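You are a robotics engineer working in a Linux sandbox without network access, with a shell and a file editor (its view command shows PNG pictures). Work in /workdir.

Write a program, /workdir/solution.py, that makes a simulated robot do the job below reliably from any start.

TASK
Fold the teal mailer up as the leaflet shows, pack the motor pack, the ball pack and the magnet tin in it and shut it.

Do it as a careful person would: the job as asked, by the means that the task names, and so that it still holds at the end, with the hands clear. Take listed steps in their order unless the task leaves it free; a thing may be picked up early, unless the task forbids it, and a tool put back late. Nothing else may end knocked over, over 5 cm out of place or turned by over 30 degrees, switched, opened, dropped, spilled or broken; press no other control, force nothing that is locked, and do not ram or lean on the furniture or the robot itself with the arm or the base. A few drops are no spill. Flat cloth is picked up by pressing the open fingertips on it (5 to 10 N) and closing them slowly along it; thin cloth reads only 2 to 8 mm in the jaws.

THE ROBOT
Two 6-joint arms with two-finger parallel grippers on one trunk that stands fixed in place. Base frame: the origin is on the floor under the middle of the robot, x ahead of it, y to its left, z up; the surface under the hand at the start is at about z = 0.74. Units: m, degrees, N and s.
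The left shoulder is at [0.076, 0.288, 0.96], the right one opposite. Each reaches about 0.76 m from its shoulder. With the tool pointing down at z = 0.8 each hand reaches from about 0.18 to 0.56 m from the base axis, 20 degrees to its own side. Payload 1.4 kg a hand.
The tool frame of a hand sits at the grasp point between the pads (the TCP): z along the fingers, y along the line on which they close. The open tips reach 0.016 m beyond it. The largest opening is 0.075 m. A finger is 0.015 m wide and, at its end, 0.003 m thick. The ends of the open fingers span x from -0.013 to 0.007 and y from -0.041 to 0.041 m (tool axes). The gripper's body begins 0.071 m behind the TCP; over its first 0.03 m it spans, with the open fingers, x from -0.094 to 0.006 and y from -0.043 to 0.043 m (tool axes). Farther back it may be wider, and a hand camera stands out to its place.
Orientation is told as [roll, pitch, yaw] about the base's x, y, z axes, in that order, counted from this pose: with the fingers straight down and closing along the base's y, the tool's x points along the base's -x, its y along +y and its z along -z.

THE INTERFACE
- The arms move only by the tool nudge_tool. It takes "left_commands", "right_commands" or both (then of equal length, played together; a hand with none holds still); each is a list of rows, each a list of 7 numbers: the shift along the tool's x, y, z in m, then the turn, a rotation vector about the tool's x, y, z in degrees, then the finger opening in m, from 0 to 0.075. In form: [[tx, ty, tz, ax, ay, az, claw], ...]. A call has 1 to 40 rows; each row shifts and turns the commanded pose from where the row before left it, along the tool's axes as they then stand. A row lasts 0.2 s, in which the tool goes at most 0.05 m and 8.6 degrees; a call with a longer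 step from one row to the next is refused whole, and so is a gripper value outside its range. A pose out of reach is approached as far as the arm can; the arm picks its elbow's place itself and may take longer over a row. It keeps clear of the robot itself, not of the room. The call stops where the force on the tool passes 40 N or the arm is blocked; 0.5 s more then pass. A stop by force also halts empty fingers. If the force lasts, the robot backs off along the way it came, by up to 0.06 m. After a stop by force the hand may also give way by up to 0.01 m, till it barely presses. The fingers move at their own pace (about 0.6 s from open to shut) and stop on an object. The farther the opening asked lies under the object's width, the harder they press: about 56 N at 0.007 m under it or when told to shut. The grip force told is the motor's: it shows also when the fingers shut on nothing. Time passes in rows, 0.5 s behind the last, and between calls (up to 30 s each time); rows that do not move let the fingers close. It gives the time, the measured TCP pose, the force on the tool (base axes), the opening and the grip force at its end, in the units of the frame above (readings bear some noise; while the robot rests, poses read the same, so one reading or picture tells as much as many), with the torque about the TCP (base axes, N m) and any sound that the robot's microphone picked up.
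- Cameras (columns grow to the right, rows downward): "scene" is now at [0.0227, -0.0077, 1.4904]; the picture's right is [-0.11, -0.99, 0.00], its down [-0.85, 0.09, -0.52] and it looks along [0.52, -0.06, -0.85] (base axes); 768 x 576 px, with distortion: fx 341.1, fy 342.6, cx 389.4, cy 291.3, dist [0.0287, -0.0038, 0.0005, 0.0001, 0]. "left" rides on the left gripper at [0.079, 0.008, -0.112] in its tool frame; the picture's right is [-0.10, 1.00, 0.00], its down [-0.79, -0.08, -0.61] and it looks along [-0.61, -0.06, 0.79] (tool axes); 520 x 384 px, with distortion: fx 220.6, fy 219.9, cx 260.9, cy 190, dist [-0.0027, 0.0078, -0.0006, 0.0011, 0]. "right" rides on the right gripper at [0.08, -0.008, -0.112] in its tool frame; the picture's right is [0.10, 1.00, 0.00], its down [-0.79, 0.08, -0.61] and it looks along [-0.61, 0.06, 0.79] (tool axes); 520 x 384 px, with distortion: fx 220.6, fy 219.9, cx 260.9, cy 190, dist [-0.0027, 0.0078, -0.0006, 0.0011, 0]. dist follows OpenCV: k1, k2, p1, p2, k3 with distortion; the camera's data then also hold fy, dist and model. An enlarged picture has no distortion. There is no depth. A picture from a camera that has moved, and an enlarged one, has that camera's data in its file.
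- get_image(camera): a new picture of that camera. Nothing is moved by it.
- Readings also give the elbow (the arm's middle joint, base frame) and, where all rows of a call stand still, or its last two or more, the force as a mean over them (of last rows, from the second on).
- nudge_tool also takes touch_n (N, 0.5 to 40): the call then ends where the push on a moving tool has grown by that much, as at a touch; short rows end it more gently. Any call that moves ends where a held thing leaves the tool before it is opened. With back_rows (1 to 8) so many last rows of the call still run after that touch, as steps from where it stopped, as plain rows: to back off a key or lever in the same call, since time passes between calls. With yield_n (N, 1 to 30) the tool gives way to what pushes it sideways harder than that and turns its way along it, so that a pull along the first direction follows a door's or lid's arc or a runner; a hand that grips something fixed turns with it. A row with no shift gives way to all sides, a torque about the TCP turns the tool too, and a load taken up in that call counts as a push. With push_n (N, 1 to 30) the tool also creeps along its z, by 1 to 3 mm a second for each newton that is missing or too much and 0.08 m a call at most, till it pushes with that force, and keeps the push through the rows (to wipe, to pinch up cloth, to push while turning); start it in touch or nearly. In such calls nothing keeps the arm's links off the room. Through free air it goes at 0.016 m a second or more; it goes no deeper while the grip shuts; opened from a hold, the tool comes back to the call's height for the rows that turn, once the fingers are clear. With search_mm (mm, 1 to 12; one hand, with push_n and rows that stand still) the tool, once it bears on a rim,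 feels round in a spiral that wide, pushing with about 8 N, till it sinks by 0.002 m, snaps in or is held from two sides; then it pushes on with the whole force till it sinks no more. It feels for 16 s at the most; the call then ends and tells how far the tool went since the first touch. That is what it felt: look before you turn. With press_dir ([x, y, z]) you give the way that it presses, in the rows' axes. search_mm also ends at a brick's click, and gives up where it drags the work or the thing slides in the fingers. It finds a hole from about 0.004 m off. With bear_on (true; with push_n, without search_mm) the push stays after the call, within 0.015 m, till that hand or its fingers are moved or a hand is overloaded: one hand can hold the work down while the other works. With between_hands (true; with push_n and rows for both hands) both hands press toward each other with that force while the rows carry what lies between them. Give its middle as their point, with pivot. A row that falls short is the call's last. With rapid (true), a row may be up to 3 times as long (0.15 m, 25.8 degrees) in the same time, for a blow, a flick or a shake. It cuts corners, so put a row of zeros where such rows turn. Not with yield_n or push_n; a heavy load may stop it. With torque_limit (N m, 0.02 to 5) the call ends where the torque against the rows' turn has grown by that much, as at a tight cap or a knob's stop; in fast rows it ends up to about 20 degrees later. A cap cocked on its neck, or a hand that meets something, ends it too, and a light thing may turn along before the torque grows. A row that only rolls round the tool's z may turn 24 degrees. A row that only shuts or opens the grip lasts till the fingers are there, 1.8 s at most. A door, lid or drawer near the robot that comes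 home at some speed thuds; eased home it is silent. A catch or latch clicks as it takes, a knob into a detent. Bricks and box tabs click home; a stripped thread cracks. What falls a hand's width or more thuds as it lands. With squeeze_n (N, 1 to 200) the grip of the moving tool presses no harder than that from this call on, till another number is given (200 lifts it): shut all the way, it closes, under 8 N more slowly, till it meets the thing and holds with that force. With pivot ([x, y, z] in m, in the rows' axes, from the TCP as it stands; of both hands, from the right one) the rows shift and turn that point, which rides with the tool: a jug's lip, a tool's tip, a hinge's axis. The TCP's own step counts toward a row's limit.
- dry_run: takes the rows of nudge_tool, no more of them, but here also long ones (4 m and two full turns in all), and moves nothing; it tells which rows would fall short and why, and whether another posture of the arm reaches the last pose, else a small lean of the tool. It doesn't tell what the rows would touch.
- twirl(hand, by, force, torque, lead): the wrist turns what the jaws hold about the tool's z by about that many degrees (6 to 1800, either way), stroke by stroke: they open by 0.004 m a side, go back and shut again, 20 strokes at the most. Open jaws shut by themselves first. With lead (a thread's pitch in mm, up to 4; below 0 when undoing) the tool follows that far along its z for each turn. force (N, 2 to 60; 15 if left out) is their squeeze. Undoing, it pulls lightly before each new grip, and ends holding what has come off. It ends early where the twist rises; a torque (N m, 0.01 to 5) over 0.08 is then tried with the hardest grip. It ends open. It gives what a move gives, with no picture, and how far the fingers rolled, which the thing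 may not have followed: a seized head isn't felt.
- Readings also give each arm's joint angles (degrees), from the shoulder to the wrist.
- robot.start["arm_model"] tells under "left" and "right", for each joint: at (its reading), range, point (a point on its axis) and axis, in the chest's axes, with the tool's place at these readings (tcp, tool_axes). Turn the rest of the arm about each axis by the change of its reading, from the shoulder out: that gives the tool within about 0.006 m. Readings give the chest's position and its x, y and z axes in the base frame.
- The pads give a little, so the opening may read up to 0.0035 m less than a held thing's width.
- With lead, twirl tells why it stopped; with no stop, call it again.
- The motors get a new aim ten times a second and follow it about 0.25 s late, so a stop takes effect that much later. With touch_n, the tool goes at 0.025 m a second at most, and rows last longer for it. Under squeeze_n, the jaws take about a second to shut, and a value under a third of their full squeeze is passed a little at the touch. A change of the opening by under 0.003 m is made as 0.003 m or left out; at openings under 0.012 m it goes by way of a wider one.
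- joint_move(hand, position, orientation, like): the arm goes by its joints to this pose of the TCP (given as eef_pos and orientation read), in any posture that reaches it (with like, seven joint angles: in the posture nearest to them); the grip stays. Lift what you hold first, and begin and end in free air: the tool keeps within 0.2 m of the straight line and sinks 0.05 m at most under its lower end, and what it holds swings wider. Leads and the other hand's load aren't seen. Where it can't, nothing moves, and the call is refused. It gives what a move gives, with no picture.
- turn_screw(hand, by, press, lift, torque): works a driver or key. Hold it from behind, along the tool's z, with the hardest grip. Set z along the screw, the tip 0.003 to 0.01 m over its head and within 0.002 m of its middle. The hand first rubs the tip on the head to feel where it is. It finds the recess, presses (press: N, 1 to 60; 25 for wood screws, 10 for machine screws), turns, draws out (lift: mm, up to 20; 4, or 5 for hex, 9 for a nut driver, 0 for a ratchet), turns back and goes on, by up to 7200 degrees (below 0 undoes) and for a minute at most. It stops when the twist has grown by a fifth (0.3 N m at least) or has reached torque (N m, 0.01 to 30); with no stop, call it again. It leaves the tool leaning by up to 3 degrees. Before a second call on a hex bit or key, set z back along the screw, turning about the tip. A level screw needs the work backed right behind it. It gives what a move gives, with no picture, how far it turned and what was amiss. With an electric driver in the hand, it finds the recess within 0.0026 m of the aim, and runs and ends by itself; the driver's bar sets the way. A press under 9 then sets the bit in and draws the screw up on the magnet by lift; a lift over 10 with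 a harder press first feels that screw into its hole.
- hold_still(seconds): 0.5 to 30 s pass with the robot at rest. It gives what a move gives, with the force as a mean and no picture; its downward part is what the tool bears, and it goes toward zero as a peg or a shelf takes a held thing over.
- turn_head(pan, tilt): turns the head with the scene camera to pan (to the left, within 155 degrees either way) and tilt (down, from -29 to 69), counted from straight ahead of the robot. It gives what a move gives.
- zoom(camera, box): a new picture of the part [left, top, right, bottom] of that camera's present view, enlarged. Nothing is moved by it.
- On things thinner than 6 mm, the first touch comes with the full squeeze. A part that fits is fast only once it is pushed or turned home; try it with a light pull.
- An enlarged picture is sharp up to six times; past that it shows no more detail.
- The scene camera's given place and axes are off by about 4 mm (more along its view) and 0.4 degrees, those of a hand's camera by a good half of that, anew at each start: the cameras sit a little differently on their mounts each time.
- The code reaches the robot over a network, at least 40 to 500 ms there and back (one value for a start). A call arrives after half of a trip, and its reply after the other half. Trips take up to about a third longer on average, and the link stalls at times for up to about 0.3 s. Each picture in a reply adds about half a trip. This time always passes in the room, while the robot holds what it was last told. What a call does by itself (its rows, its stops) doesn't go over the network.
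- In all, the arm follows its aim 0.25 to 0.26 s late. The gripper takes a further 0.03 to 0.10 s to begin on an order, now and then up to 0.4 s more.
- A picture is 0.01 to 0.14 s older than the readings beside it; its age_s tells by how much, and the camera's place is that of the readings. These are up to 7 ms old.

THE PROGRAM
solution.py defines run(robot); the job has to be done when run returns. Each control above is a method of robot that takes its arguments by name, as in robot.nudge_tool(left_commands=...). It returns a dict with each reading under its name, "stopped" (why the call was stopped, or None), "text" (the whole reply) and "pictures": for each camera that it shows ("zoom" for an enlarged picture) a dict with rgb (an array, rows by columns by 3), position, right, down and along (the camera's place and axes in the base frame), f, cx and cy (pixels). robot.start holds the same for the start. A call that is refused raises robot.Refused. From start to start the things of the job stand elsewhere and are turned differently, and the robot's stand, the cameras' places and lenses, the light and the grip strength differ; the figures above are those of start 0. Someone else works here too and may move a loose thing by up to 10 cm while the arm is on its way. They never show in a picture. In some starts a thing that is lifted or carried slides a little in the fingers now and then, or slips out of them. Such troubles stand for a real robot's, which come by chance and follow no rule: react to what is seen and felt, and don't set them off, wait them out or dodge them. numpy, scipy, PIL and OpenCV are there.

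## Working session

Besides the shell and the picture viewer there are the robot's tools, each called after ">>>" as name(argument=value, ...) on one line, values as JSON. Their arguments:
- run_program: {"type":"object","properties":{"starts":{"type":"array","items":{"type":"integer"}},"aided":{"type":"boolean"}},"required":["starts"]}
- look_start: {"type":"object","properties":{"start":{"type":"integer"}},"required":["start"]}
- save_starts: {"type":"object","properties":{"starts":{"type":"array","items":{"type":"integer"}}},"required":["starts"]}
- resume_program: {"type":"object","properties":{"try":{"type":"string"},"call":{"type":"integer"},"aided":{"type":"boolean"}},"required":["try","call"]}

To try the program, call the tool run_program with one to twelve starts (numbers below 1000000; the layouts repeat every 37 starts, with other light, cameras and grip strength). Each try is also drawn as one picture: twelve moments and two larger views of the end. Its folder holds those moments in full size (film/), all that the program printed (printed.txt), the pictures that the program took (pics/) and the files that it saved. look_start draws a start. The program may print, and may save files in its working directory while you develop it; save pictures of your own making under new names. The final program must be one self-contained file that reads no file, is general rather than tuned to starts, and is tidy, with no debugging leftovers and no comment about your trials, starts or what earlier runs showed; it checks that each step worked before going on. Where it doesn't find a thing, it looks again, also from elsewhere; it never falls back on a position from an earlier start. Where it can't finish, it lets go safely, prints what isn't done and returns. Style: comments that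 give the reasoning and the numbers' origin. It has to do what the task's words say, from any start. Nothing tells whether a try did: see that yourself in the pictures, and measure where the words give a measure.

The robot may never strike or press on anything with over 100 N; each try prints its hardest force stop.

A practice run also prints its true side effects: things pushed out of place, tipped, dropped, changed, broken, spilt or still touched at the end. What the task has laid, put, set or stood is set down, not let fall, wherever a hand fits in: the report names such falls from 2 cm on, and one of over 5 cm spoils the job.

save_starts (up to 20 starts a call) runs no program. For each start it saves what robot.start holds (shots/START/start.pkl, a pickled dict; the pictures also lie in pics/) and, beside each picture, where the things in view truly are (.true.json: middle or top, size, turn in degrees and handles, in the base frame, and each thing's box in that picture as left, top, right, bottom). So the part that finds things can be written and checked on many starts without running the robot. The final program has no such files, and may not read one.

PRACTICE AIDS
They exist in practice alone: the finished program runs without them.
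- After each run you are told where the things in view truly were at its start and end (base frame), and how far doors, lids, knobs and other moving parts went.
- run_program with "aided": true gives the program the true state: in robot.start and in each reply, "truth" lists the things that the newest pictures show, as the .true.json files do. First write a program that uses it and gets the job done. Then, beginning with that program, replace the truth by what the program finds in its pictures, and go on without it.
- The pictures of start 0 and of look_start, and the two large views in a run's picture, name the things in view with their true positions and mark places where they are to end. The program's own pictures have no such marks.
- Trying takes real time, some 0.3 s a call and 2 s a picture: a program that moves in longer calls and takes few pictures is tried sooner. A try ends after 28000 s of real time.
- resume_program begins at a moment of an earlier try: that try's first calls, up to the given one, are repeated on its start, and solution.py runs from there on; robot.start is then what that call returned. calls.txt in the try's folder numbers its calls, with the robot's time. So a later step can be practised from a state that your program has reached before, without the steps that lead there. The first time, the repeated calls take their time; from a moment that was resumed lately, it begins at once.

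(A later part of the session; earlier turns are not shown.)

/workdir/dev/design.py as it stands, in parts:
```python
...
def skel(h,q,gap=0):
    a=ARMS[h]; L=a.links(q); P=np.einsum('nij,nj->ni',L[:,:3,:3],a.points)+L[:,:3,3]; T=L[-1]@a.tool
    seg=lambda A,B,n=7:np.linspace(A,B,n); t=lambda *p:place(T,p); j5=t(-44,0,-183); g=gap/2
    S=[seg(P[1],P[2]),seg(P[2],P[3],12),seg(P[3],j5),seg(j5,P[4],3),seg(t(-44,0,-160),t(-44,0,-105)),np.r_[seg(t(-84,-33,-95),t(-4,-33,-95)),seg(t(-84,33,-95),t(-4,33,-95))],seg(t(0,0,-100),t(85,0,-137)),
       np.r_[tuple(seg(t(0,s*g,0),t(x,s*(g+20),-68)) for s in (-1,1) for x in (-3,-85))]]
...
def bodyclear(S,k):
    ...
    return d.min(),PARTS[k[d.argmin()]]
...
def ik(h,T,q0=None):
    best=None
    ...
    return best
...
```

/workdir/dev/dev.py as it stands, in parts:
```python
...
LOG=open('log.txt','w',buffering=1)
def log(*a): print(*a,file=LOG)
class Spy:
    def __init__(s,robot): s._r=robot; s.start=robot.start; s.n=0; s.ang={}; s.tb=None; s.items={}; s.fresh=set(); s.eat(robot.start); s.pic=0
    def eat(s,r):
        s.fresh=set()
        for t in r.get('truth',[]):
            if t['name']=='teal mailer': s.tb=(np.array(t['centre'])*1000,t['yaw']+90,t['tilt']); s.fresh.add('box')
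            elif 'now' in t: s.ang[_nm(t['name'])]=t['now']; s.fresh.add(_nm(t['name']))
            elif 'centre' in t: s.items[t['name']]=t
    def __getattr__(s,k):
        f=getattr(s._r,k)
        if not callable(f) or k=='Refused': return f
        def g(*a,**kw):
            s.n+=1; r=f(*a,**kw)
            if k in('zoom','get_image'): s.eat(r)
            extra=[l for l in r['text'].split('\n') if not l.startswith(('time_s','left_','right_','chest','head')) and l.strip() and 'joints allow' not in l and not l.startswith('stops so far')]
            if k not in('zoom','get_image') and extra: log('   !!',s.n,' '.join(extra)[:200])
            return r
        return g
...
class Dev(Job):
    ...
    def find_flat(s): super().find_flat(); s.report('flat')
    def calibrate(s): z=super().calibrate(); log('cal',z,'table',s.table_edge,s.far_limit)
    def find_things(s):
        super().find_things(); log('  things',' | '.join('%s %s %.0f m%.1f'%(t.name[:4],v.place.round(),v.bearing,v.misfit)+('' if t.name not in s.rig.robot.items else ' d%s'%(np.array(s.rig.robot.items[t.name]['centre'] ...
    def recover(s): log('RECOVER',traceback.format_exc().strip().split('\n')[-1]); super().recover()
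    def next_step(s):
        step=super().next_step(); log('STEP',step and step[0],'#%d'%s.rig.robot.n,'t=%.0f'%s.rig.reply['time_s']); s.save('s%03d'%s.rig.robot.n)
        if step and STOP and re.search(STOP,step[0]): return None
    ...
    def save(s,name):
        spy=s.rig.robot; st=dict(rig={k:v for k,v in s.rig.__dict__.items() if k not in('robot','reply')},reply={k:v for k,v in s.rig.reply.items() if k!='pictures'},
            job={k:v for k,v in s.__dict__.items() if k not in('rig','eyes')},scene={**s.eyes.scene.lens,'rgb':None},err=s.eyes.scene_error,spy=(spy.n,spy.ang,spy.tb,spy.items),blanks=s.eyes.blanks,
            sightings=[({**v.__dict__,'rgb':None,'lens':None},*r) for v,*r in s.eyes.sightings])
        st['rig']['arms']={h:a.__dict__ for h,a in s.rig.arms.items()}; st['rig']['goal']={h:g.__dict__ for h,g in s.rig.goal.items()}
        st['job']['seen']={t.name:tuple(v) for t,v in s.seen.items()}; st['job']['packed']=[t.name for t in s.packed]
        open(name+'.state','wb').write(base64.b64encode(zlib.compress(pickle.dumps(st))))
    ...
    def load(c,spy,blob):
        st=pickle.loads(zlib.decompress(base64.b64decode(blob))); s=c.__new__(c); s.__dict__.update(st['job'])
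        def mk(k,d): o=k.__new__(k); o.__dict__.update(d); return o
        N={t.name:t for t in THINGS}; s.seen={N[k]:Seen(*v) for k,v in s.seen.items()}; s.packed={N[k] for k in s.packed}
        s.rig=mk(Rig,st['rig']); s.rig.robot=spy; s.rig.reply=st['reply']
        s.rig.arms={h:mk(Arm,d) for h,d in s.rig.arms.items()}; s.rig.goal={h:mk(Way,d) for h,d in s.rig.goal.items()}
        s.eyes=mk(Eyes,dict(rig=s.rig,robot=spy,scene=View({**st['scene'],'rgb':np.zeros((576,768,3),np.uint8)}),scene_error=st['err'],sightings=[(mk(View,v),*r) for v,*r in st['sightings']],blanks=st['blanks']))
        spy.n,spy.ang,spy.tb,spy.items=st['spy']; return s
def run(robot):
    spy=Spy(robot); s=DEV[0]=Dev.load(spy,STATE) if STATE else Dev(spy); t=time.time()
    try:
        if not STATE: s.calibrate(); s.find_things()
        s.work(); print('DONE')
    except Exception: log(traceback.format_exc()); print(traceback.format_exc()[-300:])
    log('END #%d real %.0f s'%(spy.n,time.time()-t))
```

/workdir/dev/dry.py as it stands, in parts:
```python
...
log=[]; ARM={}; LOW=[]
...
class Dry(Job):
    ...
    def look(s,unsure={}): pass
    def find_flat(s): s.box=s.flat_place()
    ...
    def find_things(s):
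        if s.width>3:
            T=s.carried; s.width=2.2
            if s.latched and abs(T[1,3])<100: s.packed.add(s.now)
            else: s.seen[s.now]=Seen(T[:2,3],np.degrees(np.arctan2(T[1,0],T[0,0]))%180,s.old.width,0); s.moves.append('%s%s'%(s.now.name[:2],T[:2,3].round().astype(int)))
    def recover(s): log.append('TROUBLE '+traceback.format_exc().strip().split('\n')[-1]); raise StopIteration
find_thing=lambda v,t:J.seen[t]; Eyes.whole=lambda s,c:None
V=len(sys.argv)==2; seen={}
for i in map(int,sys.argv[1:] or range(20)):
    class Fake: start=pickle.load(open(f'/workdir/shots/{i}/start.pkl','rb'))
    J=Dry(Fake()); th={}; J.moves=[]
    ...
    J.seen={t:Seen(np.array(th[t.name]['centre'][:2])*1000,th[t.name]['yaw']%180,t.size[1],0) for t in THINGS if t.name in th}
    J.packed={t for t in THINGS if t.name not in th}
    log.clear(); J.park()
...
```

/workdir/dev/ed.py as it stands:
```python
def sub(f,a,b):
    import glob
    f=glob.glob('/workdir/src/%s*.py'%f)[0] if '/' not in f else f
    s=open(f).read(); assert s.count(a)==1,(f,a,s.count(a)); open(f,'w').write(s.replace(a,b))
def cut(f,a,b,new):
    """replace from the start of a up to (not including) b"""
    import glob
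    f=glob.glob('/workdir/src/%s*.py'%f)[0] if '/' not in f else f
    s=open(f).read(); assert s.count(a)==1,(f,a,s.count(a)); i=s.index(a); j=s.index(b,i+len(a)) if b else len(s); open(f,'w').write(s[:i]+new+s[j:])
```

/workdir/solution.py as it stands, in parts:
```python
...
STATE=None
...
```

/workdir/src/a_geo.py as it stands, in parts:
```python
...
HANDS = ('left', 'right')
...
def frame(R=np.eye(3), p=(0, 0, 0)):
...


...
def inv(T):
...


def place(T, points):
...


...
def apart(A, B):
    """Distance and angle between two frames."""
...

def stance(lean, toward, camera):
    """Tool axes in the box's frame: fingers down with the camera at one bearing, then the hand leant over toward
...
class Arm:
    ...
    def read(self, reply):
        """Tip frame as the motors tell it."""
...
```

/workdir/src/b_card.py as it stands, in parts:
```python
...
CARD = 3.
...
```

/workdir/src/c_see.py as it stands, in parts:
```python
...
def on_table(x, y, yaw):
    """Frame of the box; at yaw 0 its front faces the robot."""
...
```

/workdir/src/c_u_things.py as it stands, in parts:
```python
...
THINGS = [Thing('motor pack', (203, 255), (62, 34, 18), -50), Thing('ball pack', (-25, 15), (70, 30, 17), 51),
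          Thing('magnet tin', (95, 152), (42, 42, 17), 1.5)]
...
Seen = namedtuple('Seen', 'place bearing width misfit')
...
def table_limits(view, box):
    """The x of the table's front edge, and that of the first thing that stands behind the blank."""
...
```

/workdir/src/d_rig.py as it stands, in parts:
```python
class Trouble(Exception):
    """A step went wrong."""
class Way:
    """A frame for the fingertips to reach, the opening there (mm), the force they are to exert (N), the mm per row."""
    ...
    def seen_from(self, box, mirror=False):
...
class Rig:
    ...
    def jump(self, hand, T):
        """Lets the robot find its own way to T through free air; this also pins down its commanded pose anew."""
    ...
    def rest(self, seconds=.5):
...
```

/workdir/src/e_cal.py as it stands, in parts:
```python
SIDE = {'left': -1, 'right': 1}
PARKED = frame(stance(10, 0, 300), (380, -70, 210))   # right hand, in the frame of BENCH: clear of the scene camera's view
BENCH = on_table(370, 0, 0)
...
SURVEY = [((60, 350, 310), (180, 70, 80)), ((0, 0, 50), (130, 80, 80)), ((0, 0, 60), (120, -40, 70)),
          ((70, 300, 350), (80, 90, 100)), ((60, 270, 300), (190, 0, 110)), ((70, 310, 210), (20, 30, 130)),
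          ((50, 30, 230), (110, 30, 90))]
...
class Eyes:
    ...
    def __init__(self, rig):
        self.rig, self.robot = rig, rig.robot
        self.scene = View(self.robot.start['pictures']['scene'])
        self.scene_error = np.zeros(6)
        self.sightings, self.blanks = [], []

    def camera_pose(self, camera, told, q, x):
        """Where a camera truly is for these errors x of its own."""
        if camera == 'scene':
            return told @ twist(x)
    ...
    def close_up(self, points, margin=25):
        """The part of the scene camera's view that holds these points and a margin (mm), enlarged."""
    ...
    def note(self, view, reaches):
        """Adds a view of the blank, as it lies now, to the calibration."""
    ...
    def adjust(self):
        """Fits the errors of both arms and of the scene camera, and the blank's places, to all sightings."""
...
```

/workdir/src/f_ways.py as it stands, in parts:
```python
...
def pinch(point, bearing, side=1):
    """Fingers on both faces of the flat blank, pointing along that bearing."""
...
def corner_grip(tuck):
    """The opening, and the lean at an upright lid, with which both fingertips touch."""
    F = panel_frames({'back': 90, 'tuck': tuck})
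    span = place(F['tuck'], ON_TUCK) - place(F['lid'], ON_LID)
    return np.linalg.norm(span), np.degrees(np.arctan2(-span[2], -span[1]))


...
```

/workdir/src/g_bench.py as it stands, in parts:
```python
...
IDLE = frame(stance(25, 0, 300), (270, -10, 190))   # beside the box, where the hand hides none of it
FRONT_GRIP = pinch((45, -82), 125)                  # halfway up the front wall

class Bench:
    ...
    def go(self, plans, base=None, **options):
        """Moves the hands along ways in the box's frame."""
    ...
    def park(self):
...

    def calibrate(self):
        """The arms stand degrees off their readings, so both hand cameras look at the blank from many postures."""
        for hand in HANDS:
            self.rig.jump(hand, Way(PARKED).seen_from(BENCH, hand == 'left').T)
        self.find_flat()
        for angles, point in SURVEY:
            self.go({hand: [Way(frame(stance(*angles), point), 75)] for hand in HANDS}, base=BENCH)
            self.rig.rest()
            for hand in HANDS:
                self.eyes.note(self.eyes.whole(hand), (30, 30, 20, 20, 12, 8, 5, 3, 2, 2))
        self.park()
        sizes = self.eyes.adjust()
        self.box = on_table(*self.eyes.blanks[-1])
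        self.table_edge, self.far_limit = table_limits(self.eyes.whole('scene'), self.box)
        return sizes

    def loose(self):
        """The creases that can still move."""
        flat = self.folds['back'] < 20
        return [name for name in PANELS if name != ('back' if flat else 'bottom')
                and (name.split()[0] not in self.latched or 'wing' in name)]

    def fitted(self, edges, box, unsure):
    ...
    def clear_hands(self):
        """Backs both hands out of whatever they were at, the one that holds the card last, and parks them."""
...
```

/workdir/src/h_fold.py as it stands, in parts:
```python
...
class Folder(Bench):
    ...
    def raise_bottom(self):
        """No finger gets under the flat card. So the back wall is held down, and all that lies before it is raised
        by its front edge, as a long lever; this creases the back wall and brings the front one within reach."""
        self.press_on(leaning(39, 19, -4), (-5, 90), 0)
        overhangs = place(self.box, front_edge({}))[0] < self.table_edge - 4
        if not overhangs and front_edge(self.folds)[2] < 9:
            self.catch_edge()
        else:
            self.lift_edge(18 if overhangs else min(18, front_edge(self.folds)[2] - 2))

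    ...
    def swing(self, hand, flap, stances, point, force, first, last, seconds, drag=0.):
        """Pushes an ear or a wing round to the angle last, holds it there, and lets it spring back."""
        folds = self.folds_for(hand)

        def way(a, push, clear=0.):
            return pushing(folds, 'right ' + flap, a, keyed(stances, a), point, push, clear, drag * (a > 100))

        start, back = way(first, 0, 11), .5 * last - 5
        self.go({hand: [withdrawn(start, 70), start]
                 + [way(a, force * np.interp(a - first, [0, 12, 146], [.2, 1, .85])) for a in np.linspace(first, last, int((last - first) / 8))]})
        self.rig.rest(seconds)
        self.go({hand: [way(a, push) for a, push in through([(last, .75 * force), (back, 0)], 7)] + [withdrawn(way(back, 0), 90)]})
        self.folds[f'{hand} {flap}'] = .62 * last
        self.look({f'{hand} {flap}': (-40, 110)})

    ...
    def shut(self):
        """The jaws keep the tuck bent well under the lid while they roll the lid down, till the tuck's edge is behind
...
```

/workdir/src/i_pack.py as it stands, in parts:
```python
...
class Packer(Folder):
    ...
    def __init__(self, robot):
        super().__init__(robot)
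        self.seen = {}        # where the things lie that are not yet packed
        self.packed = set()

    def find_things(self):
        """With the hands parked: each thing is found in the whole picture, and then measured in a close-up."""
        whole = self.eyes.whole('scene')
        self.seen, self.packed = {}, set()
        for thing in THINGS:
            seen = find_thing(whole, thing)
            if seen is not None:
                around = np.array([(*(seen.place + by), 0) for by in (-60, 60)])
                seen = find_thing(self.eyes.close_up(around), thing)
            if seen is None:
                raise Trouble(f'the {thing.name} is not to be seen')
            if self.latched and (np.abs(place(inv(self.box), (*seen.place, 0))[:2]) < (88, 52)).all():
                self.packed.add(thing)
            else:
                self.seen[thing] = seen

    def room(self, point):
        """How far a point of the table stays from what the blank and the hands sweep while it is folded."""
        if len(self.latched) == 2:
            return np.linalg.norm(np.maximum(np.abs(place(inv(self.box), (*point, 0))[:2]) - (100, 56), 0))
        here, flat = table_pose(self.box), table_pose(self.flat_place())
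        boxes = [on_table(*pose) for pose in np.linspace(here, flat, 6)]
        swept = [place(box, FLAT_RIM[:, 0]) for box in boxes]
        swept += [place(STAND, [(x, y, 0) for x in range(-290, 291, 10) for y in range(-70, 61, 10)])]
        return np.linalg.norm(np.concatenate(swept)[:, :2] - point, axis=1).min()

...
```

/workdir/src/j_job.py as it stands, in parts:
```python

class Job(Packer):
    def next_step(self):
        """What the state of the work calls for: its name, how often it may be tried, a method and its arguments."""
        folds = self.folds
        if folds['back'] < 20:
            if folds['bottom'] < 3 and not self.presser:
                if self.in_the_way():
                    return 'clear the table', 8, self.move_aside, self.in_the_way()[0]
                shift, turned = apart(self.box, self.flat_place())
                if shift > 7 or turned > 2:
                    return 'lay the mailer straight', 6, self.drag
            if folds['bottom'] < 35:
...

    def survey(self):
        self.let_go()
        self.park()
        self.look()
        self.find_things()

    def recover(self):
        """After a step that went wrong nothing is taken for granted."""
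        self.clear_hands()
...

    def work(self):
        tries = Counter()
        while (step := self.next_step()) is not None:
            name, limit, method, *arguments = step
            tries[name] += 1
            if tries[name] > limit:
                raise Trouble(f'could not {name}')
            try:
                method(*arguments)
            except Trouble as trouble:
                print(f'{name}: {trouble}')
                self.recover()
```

```bash
cd /workdir; python3 - <<'E'
exec(open('/workdir/dev/ed.py').read())
sub('g_',"FRONT_GRIP = pinch((45, -82), 125)                  # halfway up the front wall","FRONT_GRIP = pinch((34, -82), 136)                  # halfway up the front wall, the wrist clear of the tuck")
cut('g_',"    def calibrate(self):","    def loose(self):",'''    def calibrate(self):
        """The arms stand degrees off their readings, so both hand cameras look at the blank from many postures."""
        for hand in HANDS:
            self.rig.jump(hand, Way(PARKED).seen_from(BENCH, hand == 'left').T)
        self.eyes.forget()
        self.find_flat()
        for angles, point in SURVEY:
            self.go({hand: [Way(frame(stance(*angles), point), 75)] for hand in HANDS}, base=BENCH)
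            self.rig.rest()
            for hand in HANDS:
                self.eyes.note(self.eyes.whole(hand), (30, 30, 20, 20, 12, 8, 5, 3, 2, 2))
        self.park()
        fitting = Counter(view.camera for (view, *_), size in zip(self.eyes.sightings, self.eyes.adjust()) if size < 9)
        before = on_table(*self.eyes.blanks[-1])
        self.find_flat()
        if max(apart(before, self.box)) > 1.5:
            raise Trouble('the mailer has been moved meanwhile')
        if min(fitting[hand] for hand in HANDS) < 4:
            raise Trouble('a hand camera has seen too little of the mailer')
        self.table_edge, self.far_limit = table_limits(self.eyes.whole('scene'), self.box)

''')
sub('e_','''        self.scene_error = np.zeros(6)
        self.sightings, self.blanks = [], []
''','''        self.scene_error = np.zeros(6)
        self.forget()

    def forget(self):
        self.sightings, self.blanks = [], []
''')
sub('h_',"""        overhangs = place""","""        before = self.box
        self.look()
        if max(apart(before, self.box)) > 6:
            raise Trouble('the mailer has been moved')
        overhangs = place""")
cut('i_',"    def find_things(self):","    def room(self",'''    def in_box(self, seen):
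        return len(self.latched) == 2 and (np.abs(place(inv(self.box), (*seen.place, 0))[:2]) < (88, 52)).all()

    def search(self, thing):
        """Looks for a thing with the hand cameras, from above the parts of the table that the head cannot see."""
        for hand in sorted(HANDS, key=lambda hand: SIDE[hand] * thing.slot):
            for point in LOOKOUTS:
                self.go({hand: [Way(frame(stance(10, 0, 300), point))]}, base=BENCH)
                seen = find_thing(self.eyes.whole(hand), thing)
                if seen is not None and seen.misfit < SURE:
                    self.park()
                    return seen
            self.park()
        raise Trouble(f'the {thing.name} is not to be seen')

    def find_things(self):
        """With the hands parked: each thing is found in the whole picture, and then measured in a close-up."""
        whole = self.eyes.whole('scene')
        self.seen, self.packed = {}, {}
        for thing in THINGS:
            seen = find_thing(whole, thing)
            if seen is not None:
                around = np.array([(*(seen.place + by), 0) for by in (-60, 60)])
                seen = find_thing(self.eyes.close_up(around), thing, CARD * self.in_box(seen))
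            if seen is None or seen.misfit > SURE and not self.in_box(seen):
                seen = self.search(thing)
            (self.packed if self.in_box(seen) else self.seen)[thing] = seen

''')
sub('i_',"        self.packed = set()\n","        self.packed = {}\n")
sub('i_',"upright lid\n","""upright lid
SURE = 4.5   # mm by which an outline may miss the thing's patch; one that is partly hidden misses by more
LOOKOUTS = [(300, -40, 150), (420, -40, 150), (380, 80, 150), (230, 100, 170), (200, -60, 170), (90, -70, 270)]
""")
cut('j_',"    def work(self):",None,'''    def work(self):
        tries = Counter()
        while (step := self.next_step()) is not None:
            name, limit, method, *arguments = step
            tries[name] += 1
            if tries[name] > limit:
                raise Trouble(f'could not {name}')
            try:
                method(*arguments)
            except (Trouble, self.rig.robot.Refused) as trouble:
                print(f'Trying to {name}: {trouble}')
                self.unsure = True
''')
sub('j_','''class Job(Packer):
''','''class Job(Packer):
    unsure = False   # whether the last step went wrong

''')
sub('j_','''        folds = self.folds
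''','''        folds = self.folds
        if self.table_edge is None:
            return 'calibrate', 4, self.begin
        if self.unsure:
            return 'take stock', 14, self.recover
''')
sub('j_',"    def survey(self):",'''    def begin(self):
        self.calibrate()
        self.find_things()
        self.unsure = False

    def survey(self):''')
sub('j_',"""            self.find_things()

    def work""","""            self.find_things()
        self.unsure = False

    def work""")
open('/workdir/src/z_run.py','w').write('''

def run(robot):
    job = Job(robot)
    try:
        job.work()
        print('The mailer is folded, packed and shut.')
    except Trouble as trouble:
        print(f'Not finished: {trouble}.')
        job.clear_hands()
''')
d='/workdir/dev/dev.py'
sub(d,"        if not STATE: s.calibrate(); s.find_things()\n","")
sub(d,"z=super().calibrate(); log('cal',z,'table'","super().calibrate(); log('cal',s.eyes.adjust().round(),'table'")
sub(d,"    def recover(s): log('RECOVER',traceback.format_exc().strip().split('\\n')[-1]); super().recover()\n","")
sub(d,"class Spy:","_print=print\ndef print(*a,**k):\n    _print(*a,**k)\n    if not k: _print('PRINT',*a,file=LOG)\nclass Spy:")
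sub(d,"st['job']['packed']=[t.name for t in s.packed]","st['job']['packed']={t.name:tuple(v) for t,v in s.packed.items()}")
sub(d,"s.packed={N[k] for k in s.packed}","s.packed={N[k]:Seen(*v) for k,v in s.packed.items()}")
sub(d,"[(t.name[:4],place(inv(s.box),np.array(s.rig.robot.items[t.name]['centre'])*1000-[0,0,740]).round() if t.name in s.rig.robot.items else '') for t in s.packed]","' '.join('%s %s %.0f m%.1f'%(t.name[:4],place(inv(s.box),(*v.place,0))[:2].round(),(v.bearing+90)%180-90,v.misfit) for t,v in s.packed.items())")
d='/workdir/dev/dry.py'
sub(d,"s.packed.add(s.now)","s.packed[s.now]=Seen(T[:2,3],0,s.old.width,0)")
sub(d,"J.packed={t for t in THINGS if t.name not in th}","J.packed={t:Seen(np.array([385.,-t.slot]),0,t.size[1],0) for t in THINGS if t.name not in th}")
sub(d,"log.append('TROUBLE '+traceback.format_exc().strip().split('\\n')[-1])","log.append('TROUBLE')")
sub(d,"class Fake: start=","class Fake: Refused=KeyboardInterrupt; start=")
E
cat > dev/sm <<'E'
#!/bin/bash
# summary of runs: steps with tries, oddities
for r in /workdir/runs/$1*; do echo "== $(basename $r)"; python3 - $r <<'P'
import sys,re
L=open(sys.argv[1]+'/log.txt').read().split('\n'); out=[]; cur=''
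for l in L:
    l=l.strip()
    if l.startswith('STEP'):
        m=re.match(r'STEP (.*) #(\d+)',l); w=[x for x in m[1].split() if x not in('the','in','up','fold','pack','wall')]; out.append(''.join(x[0].upper()+x[1:3] for x in w)+m[2])
    elif l.startswith('!!') and 'click, click' in l and len(l)<32: out.append('cc')
    elif l.startswith(('!!','PRINT','END')) and 'DONE' not in l or 'LOOKFAIL' in l or 'Error' in l: out.append('\n   '+l[:170]+'\n')
    elif l.startswith('~'):
        bad=[m for m in re.findall(r'(\w+) (-?\d+)\((-?\d+)!\)',l) if abs(int(m[1])-int(m[2]))>6]
        if bad: out.append('['+' '.join('%s %s/%s'%b for b in bad)+']')
    elif l.startswith('things') and l.split('packed')[1].count(' m')>=4: out.append('{'+l.split('packed')[1].strip()+'}')
print(' '.join(out).replace('\n \n','\n').rstrip())
P
done
E
chmod +x dev/sm; python3 dev/dry.py 0 15; python3 - <<'E'
exec(open('/workdir/dev/design.py').read())
for p in LOOKOUTS:
    q,e=ik('right',BENCH@frame(stance(10,0,300),p)); lim=ARMS['right'].limits; print(p,q.round(),round(e,1),np.minimum(q-lim[:,0],lim[:,1]-q).min().round(),bodyclear(*skel('right',q)))
E
./mk
```

```text
0 x_c 368 mo[522 320]
15 x_c 333 ma[ 374 -380] mo[374 290]
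7 [0, 15] lift_edge:90 right J3 33 q[ 61  -4 142   8  78 -28] body -15 fore
4 [0, 15] fold_front:110 right J3 13 q[ 51  -2 162 -35  87 -53] body -15 fore
1 [15] catch_edge:78 right J3 29 q[ 55   7 146  -3  71 -30] body 2 fore
10 [15] lift_edge:92 right J3 28 q[ 57  12 147 -12  76 -31] body -5 fore
7 [15] fold_front:114 right J3 14 q[ 51  -3 161 -29  84 -49] body -14 fore
low parts beyond the flaps 307.9116144872009 -18.89476414735924 51.229413805843535
arms {('lift_edge:92', 'right'): (37, 'fing-body')}
(300, -40, 150) [ -2.  10. 110.  60.  80. -32.] 0.0 28.0 (np.float64(99.0), 'up')
(420, -40, 150) [-23.  17. 102.  65.  81. -53.] 0.0 23.0 (np.float64(99.0), 'up')
(380, 80, 150) [-12.  40.  68.  75.  80. -42.] 0.0 13.0 (np.float64(99.0), 'up')
(230, 100, 170) [  8.  43.  58.  78.  80. -22.] 0.0 10.0 (np.float64(99.0), 'up')
(200, -60, 170) [ 17.   7. 109.  61.  80. -12.] 0.0 27.0 (np.float64(99.0), 'up')
(90, -70, 270) [36. 15. 77. 82. 82.  6.] 0.0 6.0 (np.float64(63.80013178710345), 'fore')
```

>>> run_program(starts=[1,2,3,4,8,13], aided=true)

```text
start 1: the program ran to its end; ended at 528 s after 204 calls; force stops 1, the hardest at 44 N; side effects: mailer front is still touched; picture: runs/064_start1/film.png
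truly, at the start (base frame, m): teal mailer middle [0.441, -0.081, 0.741], turned -127.0 degrees; motor pack middle [0.447, 0.256, 0.749], turned 61.0 degrees; teal mailer inside top [0.444, -0.083, 0.743], turned -127.0 degrees; ball pack middle [0.568, 0.27, 0.748], turned 172.0 degrees; magnet tin middle [0.558, -0.366, 0.748], turned -84.0 degrees; teal mailer right inner wall middle [0.322, -0.24, 0.741], turned to 0.0 degrees (shut 90.0, open 0.0); teal mailer right wall top middle [0.343, -0.213, 0.741], turned to 0.0 degrees (shut 90.0, open 0.0); teal mailer right outer wall middle [0.363, -0.185, 0.741], turned to -0.0 degrees (shut 90.0, open 0.0); teal mailer right back ear middle [0.438, -0.226, 0.741], turned to 0.0 degrees (shut 90.0, open 0.0); teal mailer right lid wing middle [0.511, -0.27, 0.741], turned to 0.0 degrees (shut 90.0, open 0.0); teal mailer right front ear middle [0.303, -0.126, 0.741], turned to -0.0 degrees (shut 90.0, open 0.0)
truly, at the end (base frame, m): teal mailer middle [0.402, -0.007, 0.742], turned -91.0 degrees; motor pack middle [0.453, 0.376, 0.749], turned 30.0 degrees; teal mailer inside top [0.406, -0.007, 0.743], turned -91.0 degrees; ball pack middle [0.568, 0.27, 0.748], turned 172.0 degrees; teal mailer front wall middle [0.347, -0.006, 0.773], turned to 88.0 degrees (shut 90.0, open 0.0); teal mailer right front ear middle [0.368, -0.102, 0.772], turned to 88.5 degrees (shut 90.0, open 0.0); teal mailer right back ear middle [0.433, -0.104, 0.774], turned to 88.2 degrees (shut 90.0, open 0.0); teal mailer right outer wall middle [0.399, -0.137, 0.742], turned to 0.6 degrees (shut 90.0, open 0.0); teal mailer back wall middle [0.458, -0.008, 0.773], turned to 84.9 degrees (shut 90.0, open 0.0); teal mailer right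 wall top middle [0.398, -0.172, 0.742], turned to 0.3 degrees (shut 90.0, open 0.0); teal mailer left front ear middle [0.372, 0.088, 0.772], turned to 89.2 degrees (shut 90.0, open 0.0); teal mailer lid middle [0.466, -0.009, 0.857], turned to 0.2 degrees (shut 90.0, open 0.0); teal mailer right lid wing middle [0.464, -0.119, 0.857], turned to 0.1 degrees (shut 90.0, open 0.0); teal mailer left inner wall middle [0.404, 0.101, 0.809], turned to 69.6 degrees (shut 90.0, open 0.0); teal mailer right inner wall middle [0.398, -0.206, 0.743], turned to -0.0 degrees (shut 90.0, open 0.0); teal mailer left back ear middle [0.437, 0.089, 0.774], turned to 85.3 degrees (shut 90.0, open 0.0)
truly, parts that move: teal mailer right inner wall turns from 90 (shut) to 0 (open) degrees: 0 at the start, 0 to 0 on the way, -0 at the end; teal mailer right wall top turns from 90 (shut) to 0 (open) degrees: 0 at the start, 0 to 0.4 on the way, 0.3 at the end; teal mailer right outer wall turns from 90 (shut) to 0 (open) degrees: -0 at the start, -0 to 2.9 on the way, 0.6 at the end; teal mailer right back ear turns from 90 (shut) to 0 (open) degrees: 0 at the start, -48.2 to 148.8 on the way, 88.2 at the end; teal mailer right lid wing turns from 90 (shut) to 0 (open) degrees: 0 at the start, 0 to 0.1 on the way, 0.1 at the end; teal mailer right front ear turns from 90 (shut) to 0 (open) degrees: -0 at the start, -36.4 to 149.7 on the way, 88.5 at the end; teal mailer left front ear turns from 90 (shut) to 0 (open) degrees: -0 at the start, -36.4 to 149.9 on the way, 89.2 at the end; teal mailer back wall turns from 90 (shut) to 0 (open) degrees: -0 at the start, -0 to 153.3 on the way, 84.9 at the end
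Trying to fold the left side: stopped in row 26 (left hand): the force on the tool passed its limit at 44 N (the readings are from after the stop); the commanded pose is now the measured one
Traceback (most recent call last):
  File "solution.py", line 1732, in run
    s.work(); print('DONE')
    ~~~~~~^^
  File "solution.py", line 1639, in work
    raise Trouble(f'could not {name}')
<run_path>.Trouble: could not fold the left side

start 2: the program ran to its end; ended at 720 s after 301 calls; force stops 1, the hardest at 40 N; side effects: none; picture: runs/064_start2/film.png
truly, at the start (base frame, m): teal mailer middle [0.329, 0.126, 0.741], turned -77.0 degrees; motor pack middle [0.279, 0.411, 0.749], turned 140.0 degrees; teal mailer inside top [0.333, 0.127, 0.743], turned -77.0 degrees; ball pack middle [0.371, 0.392, 0.748], turned -96.0 degrees; magnet tin middle [0.375, -0.258, 0.748], turned 42.0 degrees; teal mailer right front ear middle [0.273, -0.008, 0.741], turned to -0.0 degrees (shut 90.0, open 0.0); teal mailer front wall middle [0.246, 0.107, 0.741], turned to 0.0 degrees (shut 90.0, open 0.0); teal mailer right outer wall middle [0.358, -0.001, 0.741], turned to -0.0 degrees (shut 90.0, open 0.0); teal mailer right wall top middle [0.366, -0.035, 0.741], turned to 0.0 degrees (shut 90.0, open 0.0); teal mailer right inner wall middle [0.373, -0.068, 0.741], turned to 0.0 degrees (shut 90.0, open 0.0); teal mailer left inner wall middle [0.285, 0.32, 0.741], turned to 0.0 degrees (shut 90.0, open 0.0); teal mailer left wall top middle [0.293, 0.287, 0.741], turned to 0.0 degrees (shut 90.0, open 0.0); teal mailer right back ear middle [0.437, 0.029, 0.741], turned to 0.0 degrees (shut 90.0, open 0.0); teal mailer left outer wall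 middle [0.301, 0.253, 0.741], turned to -0.0 degrees (shut 90.0, open 0.0); teal mailer left front ear middle [0.221, 0.223, 0.741], turned to -0.0 degrees (shut 90.0, open 0.0); teal mailer back wall middle [0.413, 0.145, 0.741], turned to -0.0 degrees (shut 90.0, open 0.0)
truly, at the end (base frame, m): teal mailer middle [0.384, -0.006, 0.741], turned -92.0 degrees; ball pack middle [0.381, -0.057, 0.751], turned 177.0 degrees; teal mailer right wall top middle [0.38, -0.102, 0.805], turned to 83.2 degrees (shut 90.0, open 0.0); teal mailer left wall top middle [0.387, 0.089, 0.805], turned to 81.3 degrees (shut 90.0, open 0.0); teal mailer right outer wall middle [0.38, -0.105, 0.773], turned to 89.6 degrees (shut 90.0, open 0.0); teal mailer left outer wall middle [0.387, 0.092, 0.773], turned to 89.6 degrees (shut 90.0, open 0.0); teal mailer right front ear middle [0.35, -0.1, 0.772], turned to 89.5 degrees (shut 90.0, open 0.0); teal mailer right inner wall middle [0.381, -0.098, 0.774], turned to 96.1 degrees (shut 90.0, open 0.0); teal mailer right lid wing middle [0.382, -0.093, 0.779], turned to 90.3 degrees (shut 90.0, open 0.0); teal mailer left front ear middle [0.357, 0.09, 0.772], turned to 89.5 degrees (shut 90.0, open 0.0); teal mailer left inner wall middle [0.387, 0.085, 0.775], turned to 97.9 degrees (shut 90.0, open 0.0); teal mailer left lid wing middle [0.388, 0.08, 0.779], turned to 90.3 degrees (shut 90.0, open 0.0); teal mailer lid middle [0.384, -0.006, 0.802], turned to 91.2 degrees (shut 90.0, open 0.0); teal mailer tuck flap middle [0.332, -0.005, 0.772], turned to 88.4 degrees (shut 90.0, open 0.0); teal mailer front wall middle [0.329, -0.004, 0.773], turned to 89.2 degrees (shut 90.0, open 0.0); teal mailer back wall middle [0.437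, -0.008, 0.773], turned to 91.2 degrees (shut 90.0, open 0.0)
truly, parts that move: teal mailer right front ear turns from 90 (shut) to 0 (open) degrees: -0 at the start, -42.4 to 150.6 on the way, 89.5 at the end; teal mailer front wall turns from 90 (shut) to 0 (open) degrees: 0 at the start, -0.1 to 151.9 on the way, 89.2 at the end; teal mailer right outer wall turns from 90 (shut) to 0 (open) degrees: -0 at the start, -0 to 90 on the way, 89.6 at the end; teal mailer right wall top turns from 90 (shut) to 0 (open) degrees: 0 at the start, 0 to 99.1 on the way, 83.2 at the end; teal mailer right inner wall turns from 90 (shut) to 0 (open) degrees: 0 at the start, 0 to 107.3 on the way, 96.1 at the end; teal mailer left inner wall turns from 90 (shut) to 0 (open) degrees: 0 at the start, 0 to 109.7 on the way, 97.9 at the end; teal mailer left wall top turns from 90 (shut) to 0 (open) degrees: 0 at the start, -0.7 to 94.8 on the way, 81.3 at the end; teal mailer right back ear turns from 90 (shut) to 0 (open) degrees: 0 at the start, -56.2 to 148.5 on the way, 89.5 at the end
Trying to pack the motor pack: stopped in row 5 (left hand): the force on the tool passed its limit at 40 N (the readings are from after the stop); the commanded pose is now the measured one
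DONE

start 3: the program ran to its end; ended at 408 s after 270 calls; force stops 0; side effects: none; picture: runs/064_start3/film.png
truly, at the start (base frame, m): teal mailer middle [0.462, -0.077, 0.741], turned -118.0 degrees; motor pack middle [0.397, 0.244, 0.749], turned -112.0 degrees; teal mailer inside top [0.465, -0.079, 0.743], turned -118.0 degrees; ball pack middle [0.487, 0.226, 0.748], turned 96.0 degrees; magnet tin middle [0.431, -0.411, 0.748], turned 149.0 degrees; teal mailer right front ear middle [0.332, -0.142, 0.741], turned to -0.0 degrees (shut 90.0, open 0.0); teal mailer right outer wall middle [0.401, -0.192, 0.741], turned to -0.0 degrees (shut 90.0, open 0.0); teal mailer right wall top middle [0.384, -0.222, 0.741], turned to 0.0 degrees (shut 90.0, open 0.0); teal mailer right inner wall middle [0.368, -0.253, 0.741], turned to 0.0 degrees (shut 90.0, open 0.0); teal mailer right back ear middle [0.48, -0.221, 0.741], turned to 0.0 degrees (shut 90.0, open 0.0); teal mailer front wall middle [0.386, -0.037, 0.741], turned to 0.0 degrees (shut 90.0, open 0.0); teal mailer back wall middle [0.537, -0.117, 0.741], turned to -0.0 degrees (shut 90.0, open 0.0); teal mailer left front ear middle [0.443, 0.068, 0.741], turned to -0.0 degrees (shut 90.0, open 0.0); teal mailer right lid wing middle [0.56, -0.254, 0.741], turned to 0.0 degrees (shut 90.0, open 0.0); teal mailer lid middle [0.611, -0.156, 0.741], turned to -0.0 degrees (shut 90.0, open 0.0); teal mailer left outer wall middle [0.523, 0.038, 0.741], turned to -0.0 degrees (shut 90.0, open 0.0)
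truly, at the end (base frame, m): teal mailer middle [0.36, 0.003, 0.742], turned -90.0 degrees; motor pack middle [0.407, 0.383, 0.749], turned 165.0 degrees; teal mailer inside top [0.364, 0.003, 0.743], turned -90.0 degrees; ball pack middle [0.528, 0.266, 0.748], turned -150.0 degrees; magnet tin middle [0.431, -0.411, 0.748], turned 149.0 degrees; teal mailer right inner wall middle [0.358, -0.196, 0.742], turned to -0.0 degrees (shut 90.0, open 0.0); teal mailer left inner wall middle [0.361, 0.202, 0.742], turned to -0.0 degrees (shut 90.0, open 0.0); teal mailer right wall top middle [0.359, -0.162, 0.742], turned to 0.9 degrees (shut 90.0, open 0.0); teal mailer left wall top middle [0.361, 0.168, 0.742], turned to 0.3 degrees (shut 90.0, open 0.0); teal mailer right outer wall middle [0.359, -0.127, 0.742], turned to 0.0 degrees (shut 90.0, open 0.0); teal mailer left outer wall middle [0.361, 0.133, 0.742], turned to 0.0 degrees (shut 90.0, open 0.0); teal mailer left front ear middle [0.277, 0.122, 0.742], turned to 0.1 degrees (shut 90.0, open 0.0); teal mailer right front ear middle [0.275, -0.115, 0.742], turned to 0.1 degrees (shut 90.0, open 0.0); teal mailer right back ear middle [0.443, -0.116, 0.742], turned to 0.1 degrees (shut 90.0, open 0.0); teal mailer left back ear middle [0.445, 0.121, 0.742], turned to 0.1 degrees (shut 90.0, open 0.0); teal mailer right lid wing middle [0.529, -0.108, 0.742], turned to 0.1 degrees (shut 90.0, open 0.0)
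truly, parts that move: teal mailer right front ear turns from 90 (shut) to 0 (open) degrees: -0 at the start, -0 to 0.1 on the way, 0.1 at the end; teal mailer right outer wall turns from 90 (shut) to 0 (open) degrees: -0 at the start, -0 to -0 on the way, 0 at the end; teal mailer right wall top turns from 90 (shut) to 0 (open) degrees: 0 at the start, 0 to 1.1 on the way, 0.9 at the end; teal mailer right inner wall turns from 90 (shut) to 0 (open) degrees: 0 at the start, 0 to 0 on the way, -0 at the end; teal mailer right back ear turns from 90 (shut) to 0 (open) degrees: 0 at the start, 0 to 0.1 on the way, 0.1 at the end; teal mailer front wall turns from 90 (shut) to 0 (open) degrees: 0 at the start, 0 to 0.1 on the way, 0.1 at the end; teal mailer back wall turns from 90 (shut) to 0 (open) degrees: -0 at the start, -0 to 0.1 on the way, -0 at the end; teal mailer left front ear turns from 90 (shut) to 0 (open) degrees: -0 at the start, -0 to 0.2 on the way, 0.1 at the end
Trying to raise the bottom: a pose was out of reach
Trying to raise the bottom: a pose was out of reach
Trying to raise the bottom: a pose was out of reach
Trying to raise the bottom: a pose was out of reach
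Trying to raise the bottom: a pose was out of reach
Trying to raise the bottom: a pose was out of reach
Trying to raise the bottom: a pose was out of reach
Trying to raise the bottom: a pose was out of reach
Traceback (most recent call last):
  File "solution.py", line 1732, in run
    s.work(); print('DONE')
    ~~~~~~^^
  File "solution.py", line 1639, in work
    raise Trouble(f'could not {name}')
<run_path>.Trouble: could not raise the bottom

start 4: the program ran to its end; ended at 735 s after 286 calls; force stops 0; side effects: none; picture: runs/064_start4/film.png
truly, at the start (base frame, m): teal mailer middle [0.412, -0.024, 0.741], turned -104.0 degrees; motor pack middle [0.461, 0.246, 0.749], turned 147.0 degrees; teal mailer inside top [0.416, -0.025, 0.743], turned -104.0 degrees; ball pack middle [0.581, 0.216, 0.748], turned -151.0 degrees; magnet tin middle [0.507, -0.452, 0.748], turned -129.0 degrees; teal mailer right front ear middle [0.302, -0.119, 0.741], turned to -0.0 degrees (shut 90.0, open 0.0); teal mailer right outer wall middle [0.381, -0.15, 0.741], turned to -0.0 degrees (shut 90.0, open 0.0); teal mailer right wall top middle [0.373, -0.184, 0.741], turned to 0.0 degrees (shut 90.0, open 0.0); teal mailer right inner wall middle [0.365, -0.217, 0.741], turned to 0.0 degrees (shut 90.0, open 0.0); teal mailer left front ear middle [0.359, 0.111, 0.741], turned to -0.0 degrees (shut 90.0, open 0.0); teal mailer front wall middle [0.33, -0.004, 0.741], turned to 0.0 degrees (shut 90.0, open 0.0); teal mailer right back ear middle [0.466, -0.159, 0.741], turned to 0.0 degrees (shut 90.0, open 0.0); teal mailer left outer wall middle [0.443, 0.102, 0.741], turned to -0.0 degrees (shut 90.0, open 0.0); teal mailer back wall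 middle [0.495, -0.044, 0.741], turned to -0.0 degrees (shut 90.0, open 0.0); teal mailer left wall top middle [0.452, 0.136, 0.741], turned to 0.0 degrees (shut 90.0, open 0.0); teal mailer left inner wall middle [0.46, 0.169, 0.741], turned to 0.0 degrees (shut 90.0, open 0.0)
truly, at the end (base frame, m): teal mailer middle [0.377, 0.003, 0.741], turned -90.0 degrees; ball pack middle [0.375, -0.046, 0.751], turned 180.0 degrees; teal mailer right wall top middle [0.377, -0.092, 0.805], turned to 80.5 degrees (shut 90.0, open 0.0); teal mailer left wall top middle [0.377, 0.098, 0.806], turned to 73.9 degrees (shut 90.0, open 0.0); teal mailer right outer wall middle [0.377, -0.096, 0.773], turned to 89.6 degrees (shut 90.0, open 0.0); teal mailer left outer wall middle [0.377, 0.101, 0.773], turned to 89.8 degrees (shut 90.0, open 0.0); teal mailer right inner wall middle [0.377, -0.089, 0.775], turned to 98.8 degrees (shut 90.0, open 0.0); teal mailer right lid wing middle [0.378, -0.084, 0.779], turned to 90.7 degrees (shut 90.0, open 0.0); teal mailer right front ear middle [0.346, -0.092, 0.772], turned to 89.5 degrees (shut 90.0, open 0.0); teal mailer left inner wall middle [0.377, 0.094, 0.775], turned to 105.2 degrees (shut 90.0, open 0.0); teal mailer left lid wing middle [0.378, 0.09, 0.779], turned to 89.2 degrees (shut 90.0, open 0.0); teal mailer left front ear middle [0.346, 0.098, 0.772], turned to 89.5 degrees (shut 90.0, open 0.0); teal mailer lid middle [0.377, 0.003, 0.802], turned to 91.3 degrees (shut 90.0, open 0.0); teal mailer back wall middle [0.43, 0.003, 0.773], turned to 91.2 degrees (shut 90.0, open 0.0); teal mailer front wall middle [0.322, 0.003, 0.773], turned to 89.1 degrees (shut 90.0, open 0.0); teal mailer tuck flap middle [0.325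, 0.003, 0.772], turned to 88.3 degrees (shut 90.0, open 0.0)
truly, parts that move: teal mailer right front ear turns from 90 (shut) to 0 (open) degrees: -0 at the start, -31.7 to 150.6 on the way, 89.5 at the end; teal mailer right outer wall turns from 90 (shut) to 0 (open) degrees: -0 at the start, -0 to 90.1 on the way, 89.6 at the end; teal mailer right wall top turns from 90 (shut) to 0 (open) degrees: 0 at the start, 0 to 92.1 on the way, 80.5 at the end; teal mailer right inner wall turns from 90 (shut) to 0 (open) degrees: 0 at the start, 0 to 113 on the way, 98.8 at the end; teal mailer left front ear turns from 90 (shut) to 0 (open) degrees: -0 at the start, -31.7 to 151.9 on the way, 89.5 at the end; teal mailer front wall turns from 90 (shut) to 0 (open) degrees: 0 at the start, -1.9 to 149.4 on the way, 89.1 at the end; teal mailer right back ear turns from 90 (shut) to 0 (open) degrees: 0 at the start, -48.2 to 146.9 on the way, 89.5 at the end; teal mailer left outer wall turns from 90 (shut) to 0 (open) degrees: -0 at the start, -0.1 to 90.1 on the way, 89.8 at the end
DONE

start 8: the program ran to its end; ended at 549 s after 202 calls; force stops 1, the hardest at 50 N; side effects: mailer front is still touched; picture: runs/064_start8/film.png
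truly, at the start (base frame, m): teal mailer middle [0.471, -0.128, 0.741], turned -61.0 degrees; motor pack middle [0.368, 0.263, 0.749], turned 98.0 degrees; teal mailer inside top [0.474, -0.126, 0.743], turned -61.0 degrees; ball pack middle [0.5, 0.264, 0.748], turned 3.0 degrees; magnet tin middle [0.457, -0.38, 0.748], turned 27.0 degrees; teal mailer front wall middle [0.397, -0.17, 0.741], turned to 0.0 degrees (shut 90.0, open 0.0); teal mailer right front ear middle [0.456, -0.273, 0.741], turned to -0.0 degrees (shut 90.0, open 0.0); teal mailer left front ear middle [0.339, -0.066, 0.741], turned to -0.0 degrees (shut 90.0, open 0.0); teal mailer right outer wall middle [0.535, -0.241, 0.741], turned to -0.0 degrees (shut 90.0, open 0.0); teal mailer left outer wall middle [0.407, -0.015, 0.741], turned to -0.0 degrees (shut 90.0, open 0.0); teal mailer right wall top middle [0.552, -0.272, 0.741], turned to 0.0 degrees (shut 90.0, open 0.0); teal mailer left inner wall middle [0.373, 0.046, 0.741], turned to 0.0 degrees (shut 90.0, open 0.0); teal mailer back wall middle [0.545, -0.086, 0.741], turned to -0.0 degrees (shut 90.0, open 0.0); teal mailer left wall top middle [0.39, 0.016, 0.741], turned to 0.0 degrees (shut 90.0, open 0.0); teal mailer right inner wall middle [0.568, -0.301, 0.741], turned to 0.0 degrees (shut 90.0, open 0.0); teal mailer right back ear middle [0.602, -0.19, 0.741], turned to 0.0 degrees (shut 90.0, open 0.0)
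truly, at the end (base frame, m): teal mailer middle [0.397, 0.0, 0.742], turned -91.0 degrees; motor pack middle [0.381, 0.378, 0.749], turned -14.0 degrees; teal mailer inside top [0.401, 0.0, 0.743], turned -91.0 degrees; ball pack middle [0.5, 0.264, 0.748], turned 3.0 degrees; teal mailer front wall middle [0.341, 0.001, 0.773], turned to 85.6 degrees (shut 90.0, open 0.0); teal mailer right front ear middle [0.362, -0.095, 0.773], turned to 87.4 degrees (shut 90.0, open 0.0); teal mailer right back ear middle [0.428, -0.097, 0.774], turned to 86.2 degrees (shut 90.0, open 0.0); teal mailer right outer wall middle [0.394, -0.13, 0.742], turned to 0.7 degrees (shut 90.0, open 0.0); teal mailer back wall middle [0.454, -0.001, 0.773], turned to 84.4 degrees (shut 90.0, open 0.0); teal mailer right wall top middle [0.393, -0.165, 0.742], turned to 0.4 degrees (shut 90.0, open 0.0); teal mailer left front ear middle [0.367, 0.096, 0.773], turned to 89.1 degrees (shut 90.0, open 0.0); teal mailer lid middle [0.462, -0.002, 0.856], turned to 0.2 degrees (shut 90.0, open 0.0); teal mailer right lid wing middle [0.459, -0.112, 0.857], turned to 0.1 degrees (shut 90.0, open 0.0); teal mailer right inner wall middle [0.392, -0.199, 0.743], turned to 0.1 degrees (shut 90.0, open 0.0); teal mailer left inner wall middle [0.4, 0.108, 0.809], turned to 70.4 degrees (shut 90.0, open 0.0); teal mailer left back ear middle [0.433, 0.095, 0.774], turned to 88.6 degrees (shut 90.0, open 0.0)
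truly, parts that move: teal mailer front wall turns from 90 (shut) to 0 (open) degrees: 0 at the start, -0.7 to 151.9 on the way, 85.6 at the end; teal mailer right front ear turns from 90 (shut) to 0 (open) degrees: -0 at the start, -42.4 to 147.4 on the way, 87.4 at the end; teal mailer left front ear turns from 90 (shut) to 0 (open) degrees: -0 at the start, -42.4 to 149.7 on the way, 89.1 at the end; teal mailer right outer wall turns from 90 (shut) to 0 (open) degrees: -0 at the start, -0.1 to 2.5 on the way, 0.7 at the end; teal mailer left outer wall turns from 90 (shut) to 0 (open) degrees: -0 at the start, -0.2 to 91.2 on the way, 55.9 at the end; teal mailer right wall top turns from 90 (shut) to 0 (open) degrees: 0 at the start, 0 to 0.7 on the way, 0.4 at the end; teal mailer left inner wall turns from 90 (shut) to 0 (open) degrees: 0 at the start, 0 to 120 on the way, 70.4 at the end; teal mailer back wall turns from 90 (shut) to 0 (open) degrees: -0 at the start, -0 to 154.8 on the way, 84.4 at the end
Trying to fold the left side: stopped in row 26 (left hand): the force on the tool passed its limit at 50 N (the readings are from after the stop); the commanded pose is now the measured one
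Traceback (most recent call last):
  File "solution.py", line 1732, in run
    s.work(); print('DONE')
    ~~~~~~^^
  File "solution.py", line 1639, in work
    raise Trouble(f'could not {name}')
<run_path>.Trouble: could not fold the left side

start 13: the program ran to its end; ended at 720 s after 271 calls; force stops 0; side effects: none; picture: runs/064_start13/film.png
truly, at the start (base frame, m): teal mailer middle [0.477, 0.069, 0.741], turned -51.0 degrees; motor pack middle [0.439, 0.361, 0.749], turned 13.0 degrees; teal mailer inside top [0.481, 0.071, 0.743], turned -51.0 degrees; ball pack middle [0.541, 0.446, 0.748], turned -173.0 degrees; magnet tin middle [0.505, -0.257, 0.748], turned 171.0 degrees; teal mailer left inner wall middle [0.353, 0.224, 0.741], turned to 0.0 degrees (shut 90.0, open 0.0); teal mailer left wall top middle [0.374, 0.198, 0.741], turned to 0.0 degrees (shut 90.0, open 0.0); teal mailer left outer wall middle [0.396, 0.171, 0.741], turned to -0.0 degrees (shut 90.0, open 0.0); teal mailer left front ear middle [0.338, 0.109, 0.741], turned to -0.0 degrees (shut 90.0, open 0.0); teal mailer front wall middle [0.411, 0.016, 0.741], turned to 0.0 degrees (shut 90.0, open 0.0); teal mailer left back ear middle [0.469, 0.214, 0.741], turned to 0.0 degrees (shut 90.0, open 0.0); teal mailer right front ear middle [0.486, -0.076, 0.741], turned to -0.0 degrees (shut 90.0, open 0.0); teal mailer left lid wing middle [0.541, 0.261, 0.741], turned to 0.0 degrees (shut 90.0, open 0.0); teal mailer right outer wall middle [0.559, -0.033, 0.741], turned to -0.0 degrees (shut 90.0, open 0.0); teal mailer back wall middle [0.544, 0.123, 0.741], turned to -0.0 degrees (shut 90.0, open 0.0); teal mailer right wall top middle [0.58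, -0.06, 0.741], turned to 0.0 degrees (shut 90.0, open 0.0)
truly, at the end (base frame, m): teal mailer middle [0.385, 0.003, 0.741], turned -90.0 degrees; ball pack middle [0.384, -0.047, 0.751], turned -180.0 degrees; teal mailer right wall top middle [0.385, -0.092, 0.805], turned to 81.9 degrees (shut 90.0, open 0.0); teal mailer left wall top middle [0.385, 0.098, 0.805], turned to 81.2 degrees (shut 90.0, open 0.0); teal mailer right outer wall middle [0.385, -0.096, 0.773], turned to 89.6 degrees (shut 90.0, open 0.0); teal mailer left outer wall middle [0.385, 0.101, 0.773], turned to 89.6 degrees (shut 90.0, open 0.0); teal mailer right front ear middle [0.354, -0.092, 0.772], turned to 89.5 degrees (shut 90.0, open 0.0); teal mailer right inner wall middle [0.385, -0.089, 0.774], turned to 97.3 degrees (shut 90.0, open 0.0); teal mailer right lid wing middle [0.386, -0.084, 0.779], turned to 90.2 degrees (shut 90.0, open 0.0); teal mailer left front ear middle [0.354, 0.098, 0.772], turned to 89.5 degrees (shut 90.0, open 0.0); teal mailer left inner wall middle [0.385, 0.094, 0.775], turned to 98.0 degrees (shut 90.0, open 0.0); teal mailer left lid wing middle [0.386, 0.09, 0.779], turned to 89.1 degrees (shut 90.0, open 0.0); teal mailer lid middle [0.385, 0.003, 0.802], turned to 91.3 degrees (shut 90.0, open 0.0); teal mailer front wall middle [0.33, 0.003, 0.773], turned to 89.2 degrees (shut 90.0, open 0.0); teal mailer tuck flap middle [0.333, 0.003, 0.772], turned to 88.2 degrees (shut 90.0, open 0.0); teal mailer back wall middle [0.438, 0.003, 0.773], turned to 91.2 degrees (shut 90.0, open 0.0)
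truly, parts that move: teal mailer left inner wall turns from 90 (shut) to 0 (open) degrees: 0 at the start, 0 to 112.2 on the way, 98 at the end; teal mailer left wall top turns from 90 (shut) to 0 (open) degrees: 0 at the start, -0.6 to 91.7 on the way, 81.2 at the end; teal mailer left outer wall turns from 90 (shut) to 0 (open) degrees: -0 at the start, -0.1 to 90.1 on the way, 89.6 at the end; teal mailer left front ear turns from 90 (shut) to 0 (open) degrees: -0 at the start, -37.5 to 152.4 on the way, 89.5 at the end; teal mailer front wall turns from 90 (shut) to 0 (open) degrees: 0 at the start, -0.9 to 150.7 on the way, 89.2 at the end; teal mailer left back ear turns from 90 (shut) to 0 (open) degrees: 0 at the start, -56.6 to 144.3 on the way, 89.5 at the end; teal mailer right front ear turns from 90 (shut) to 0 (open) degrees: -0 at the start, -37.5 to 149.5 on the way, 89.5 at the end; teal mailer left lid wing turns from 90 (shut) to 0 (open) degrees: 0 at the start, 0 to 149.1 on the way, 89.1 at the end
DONE
```

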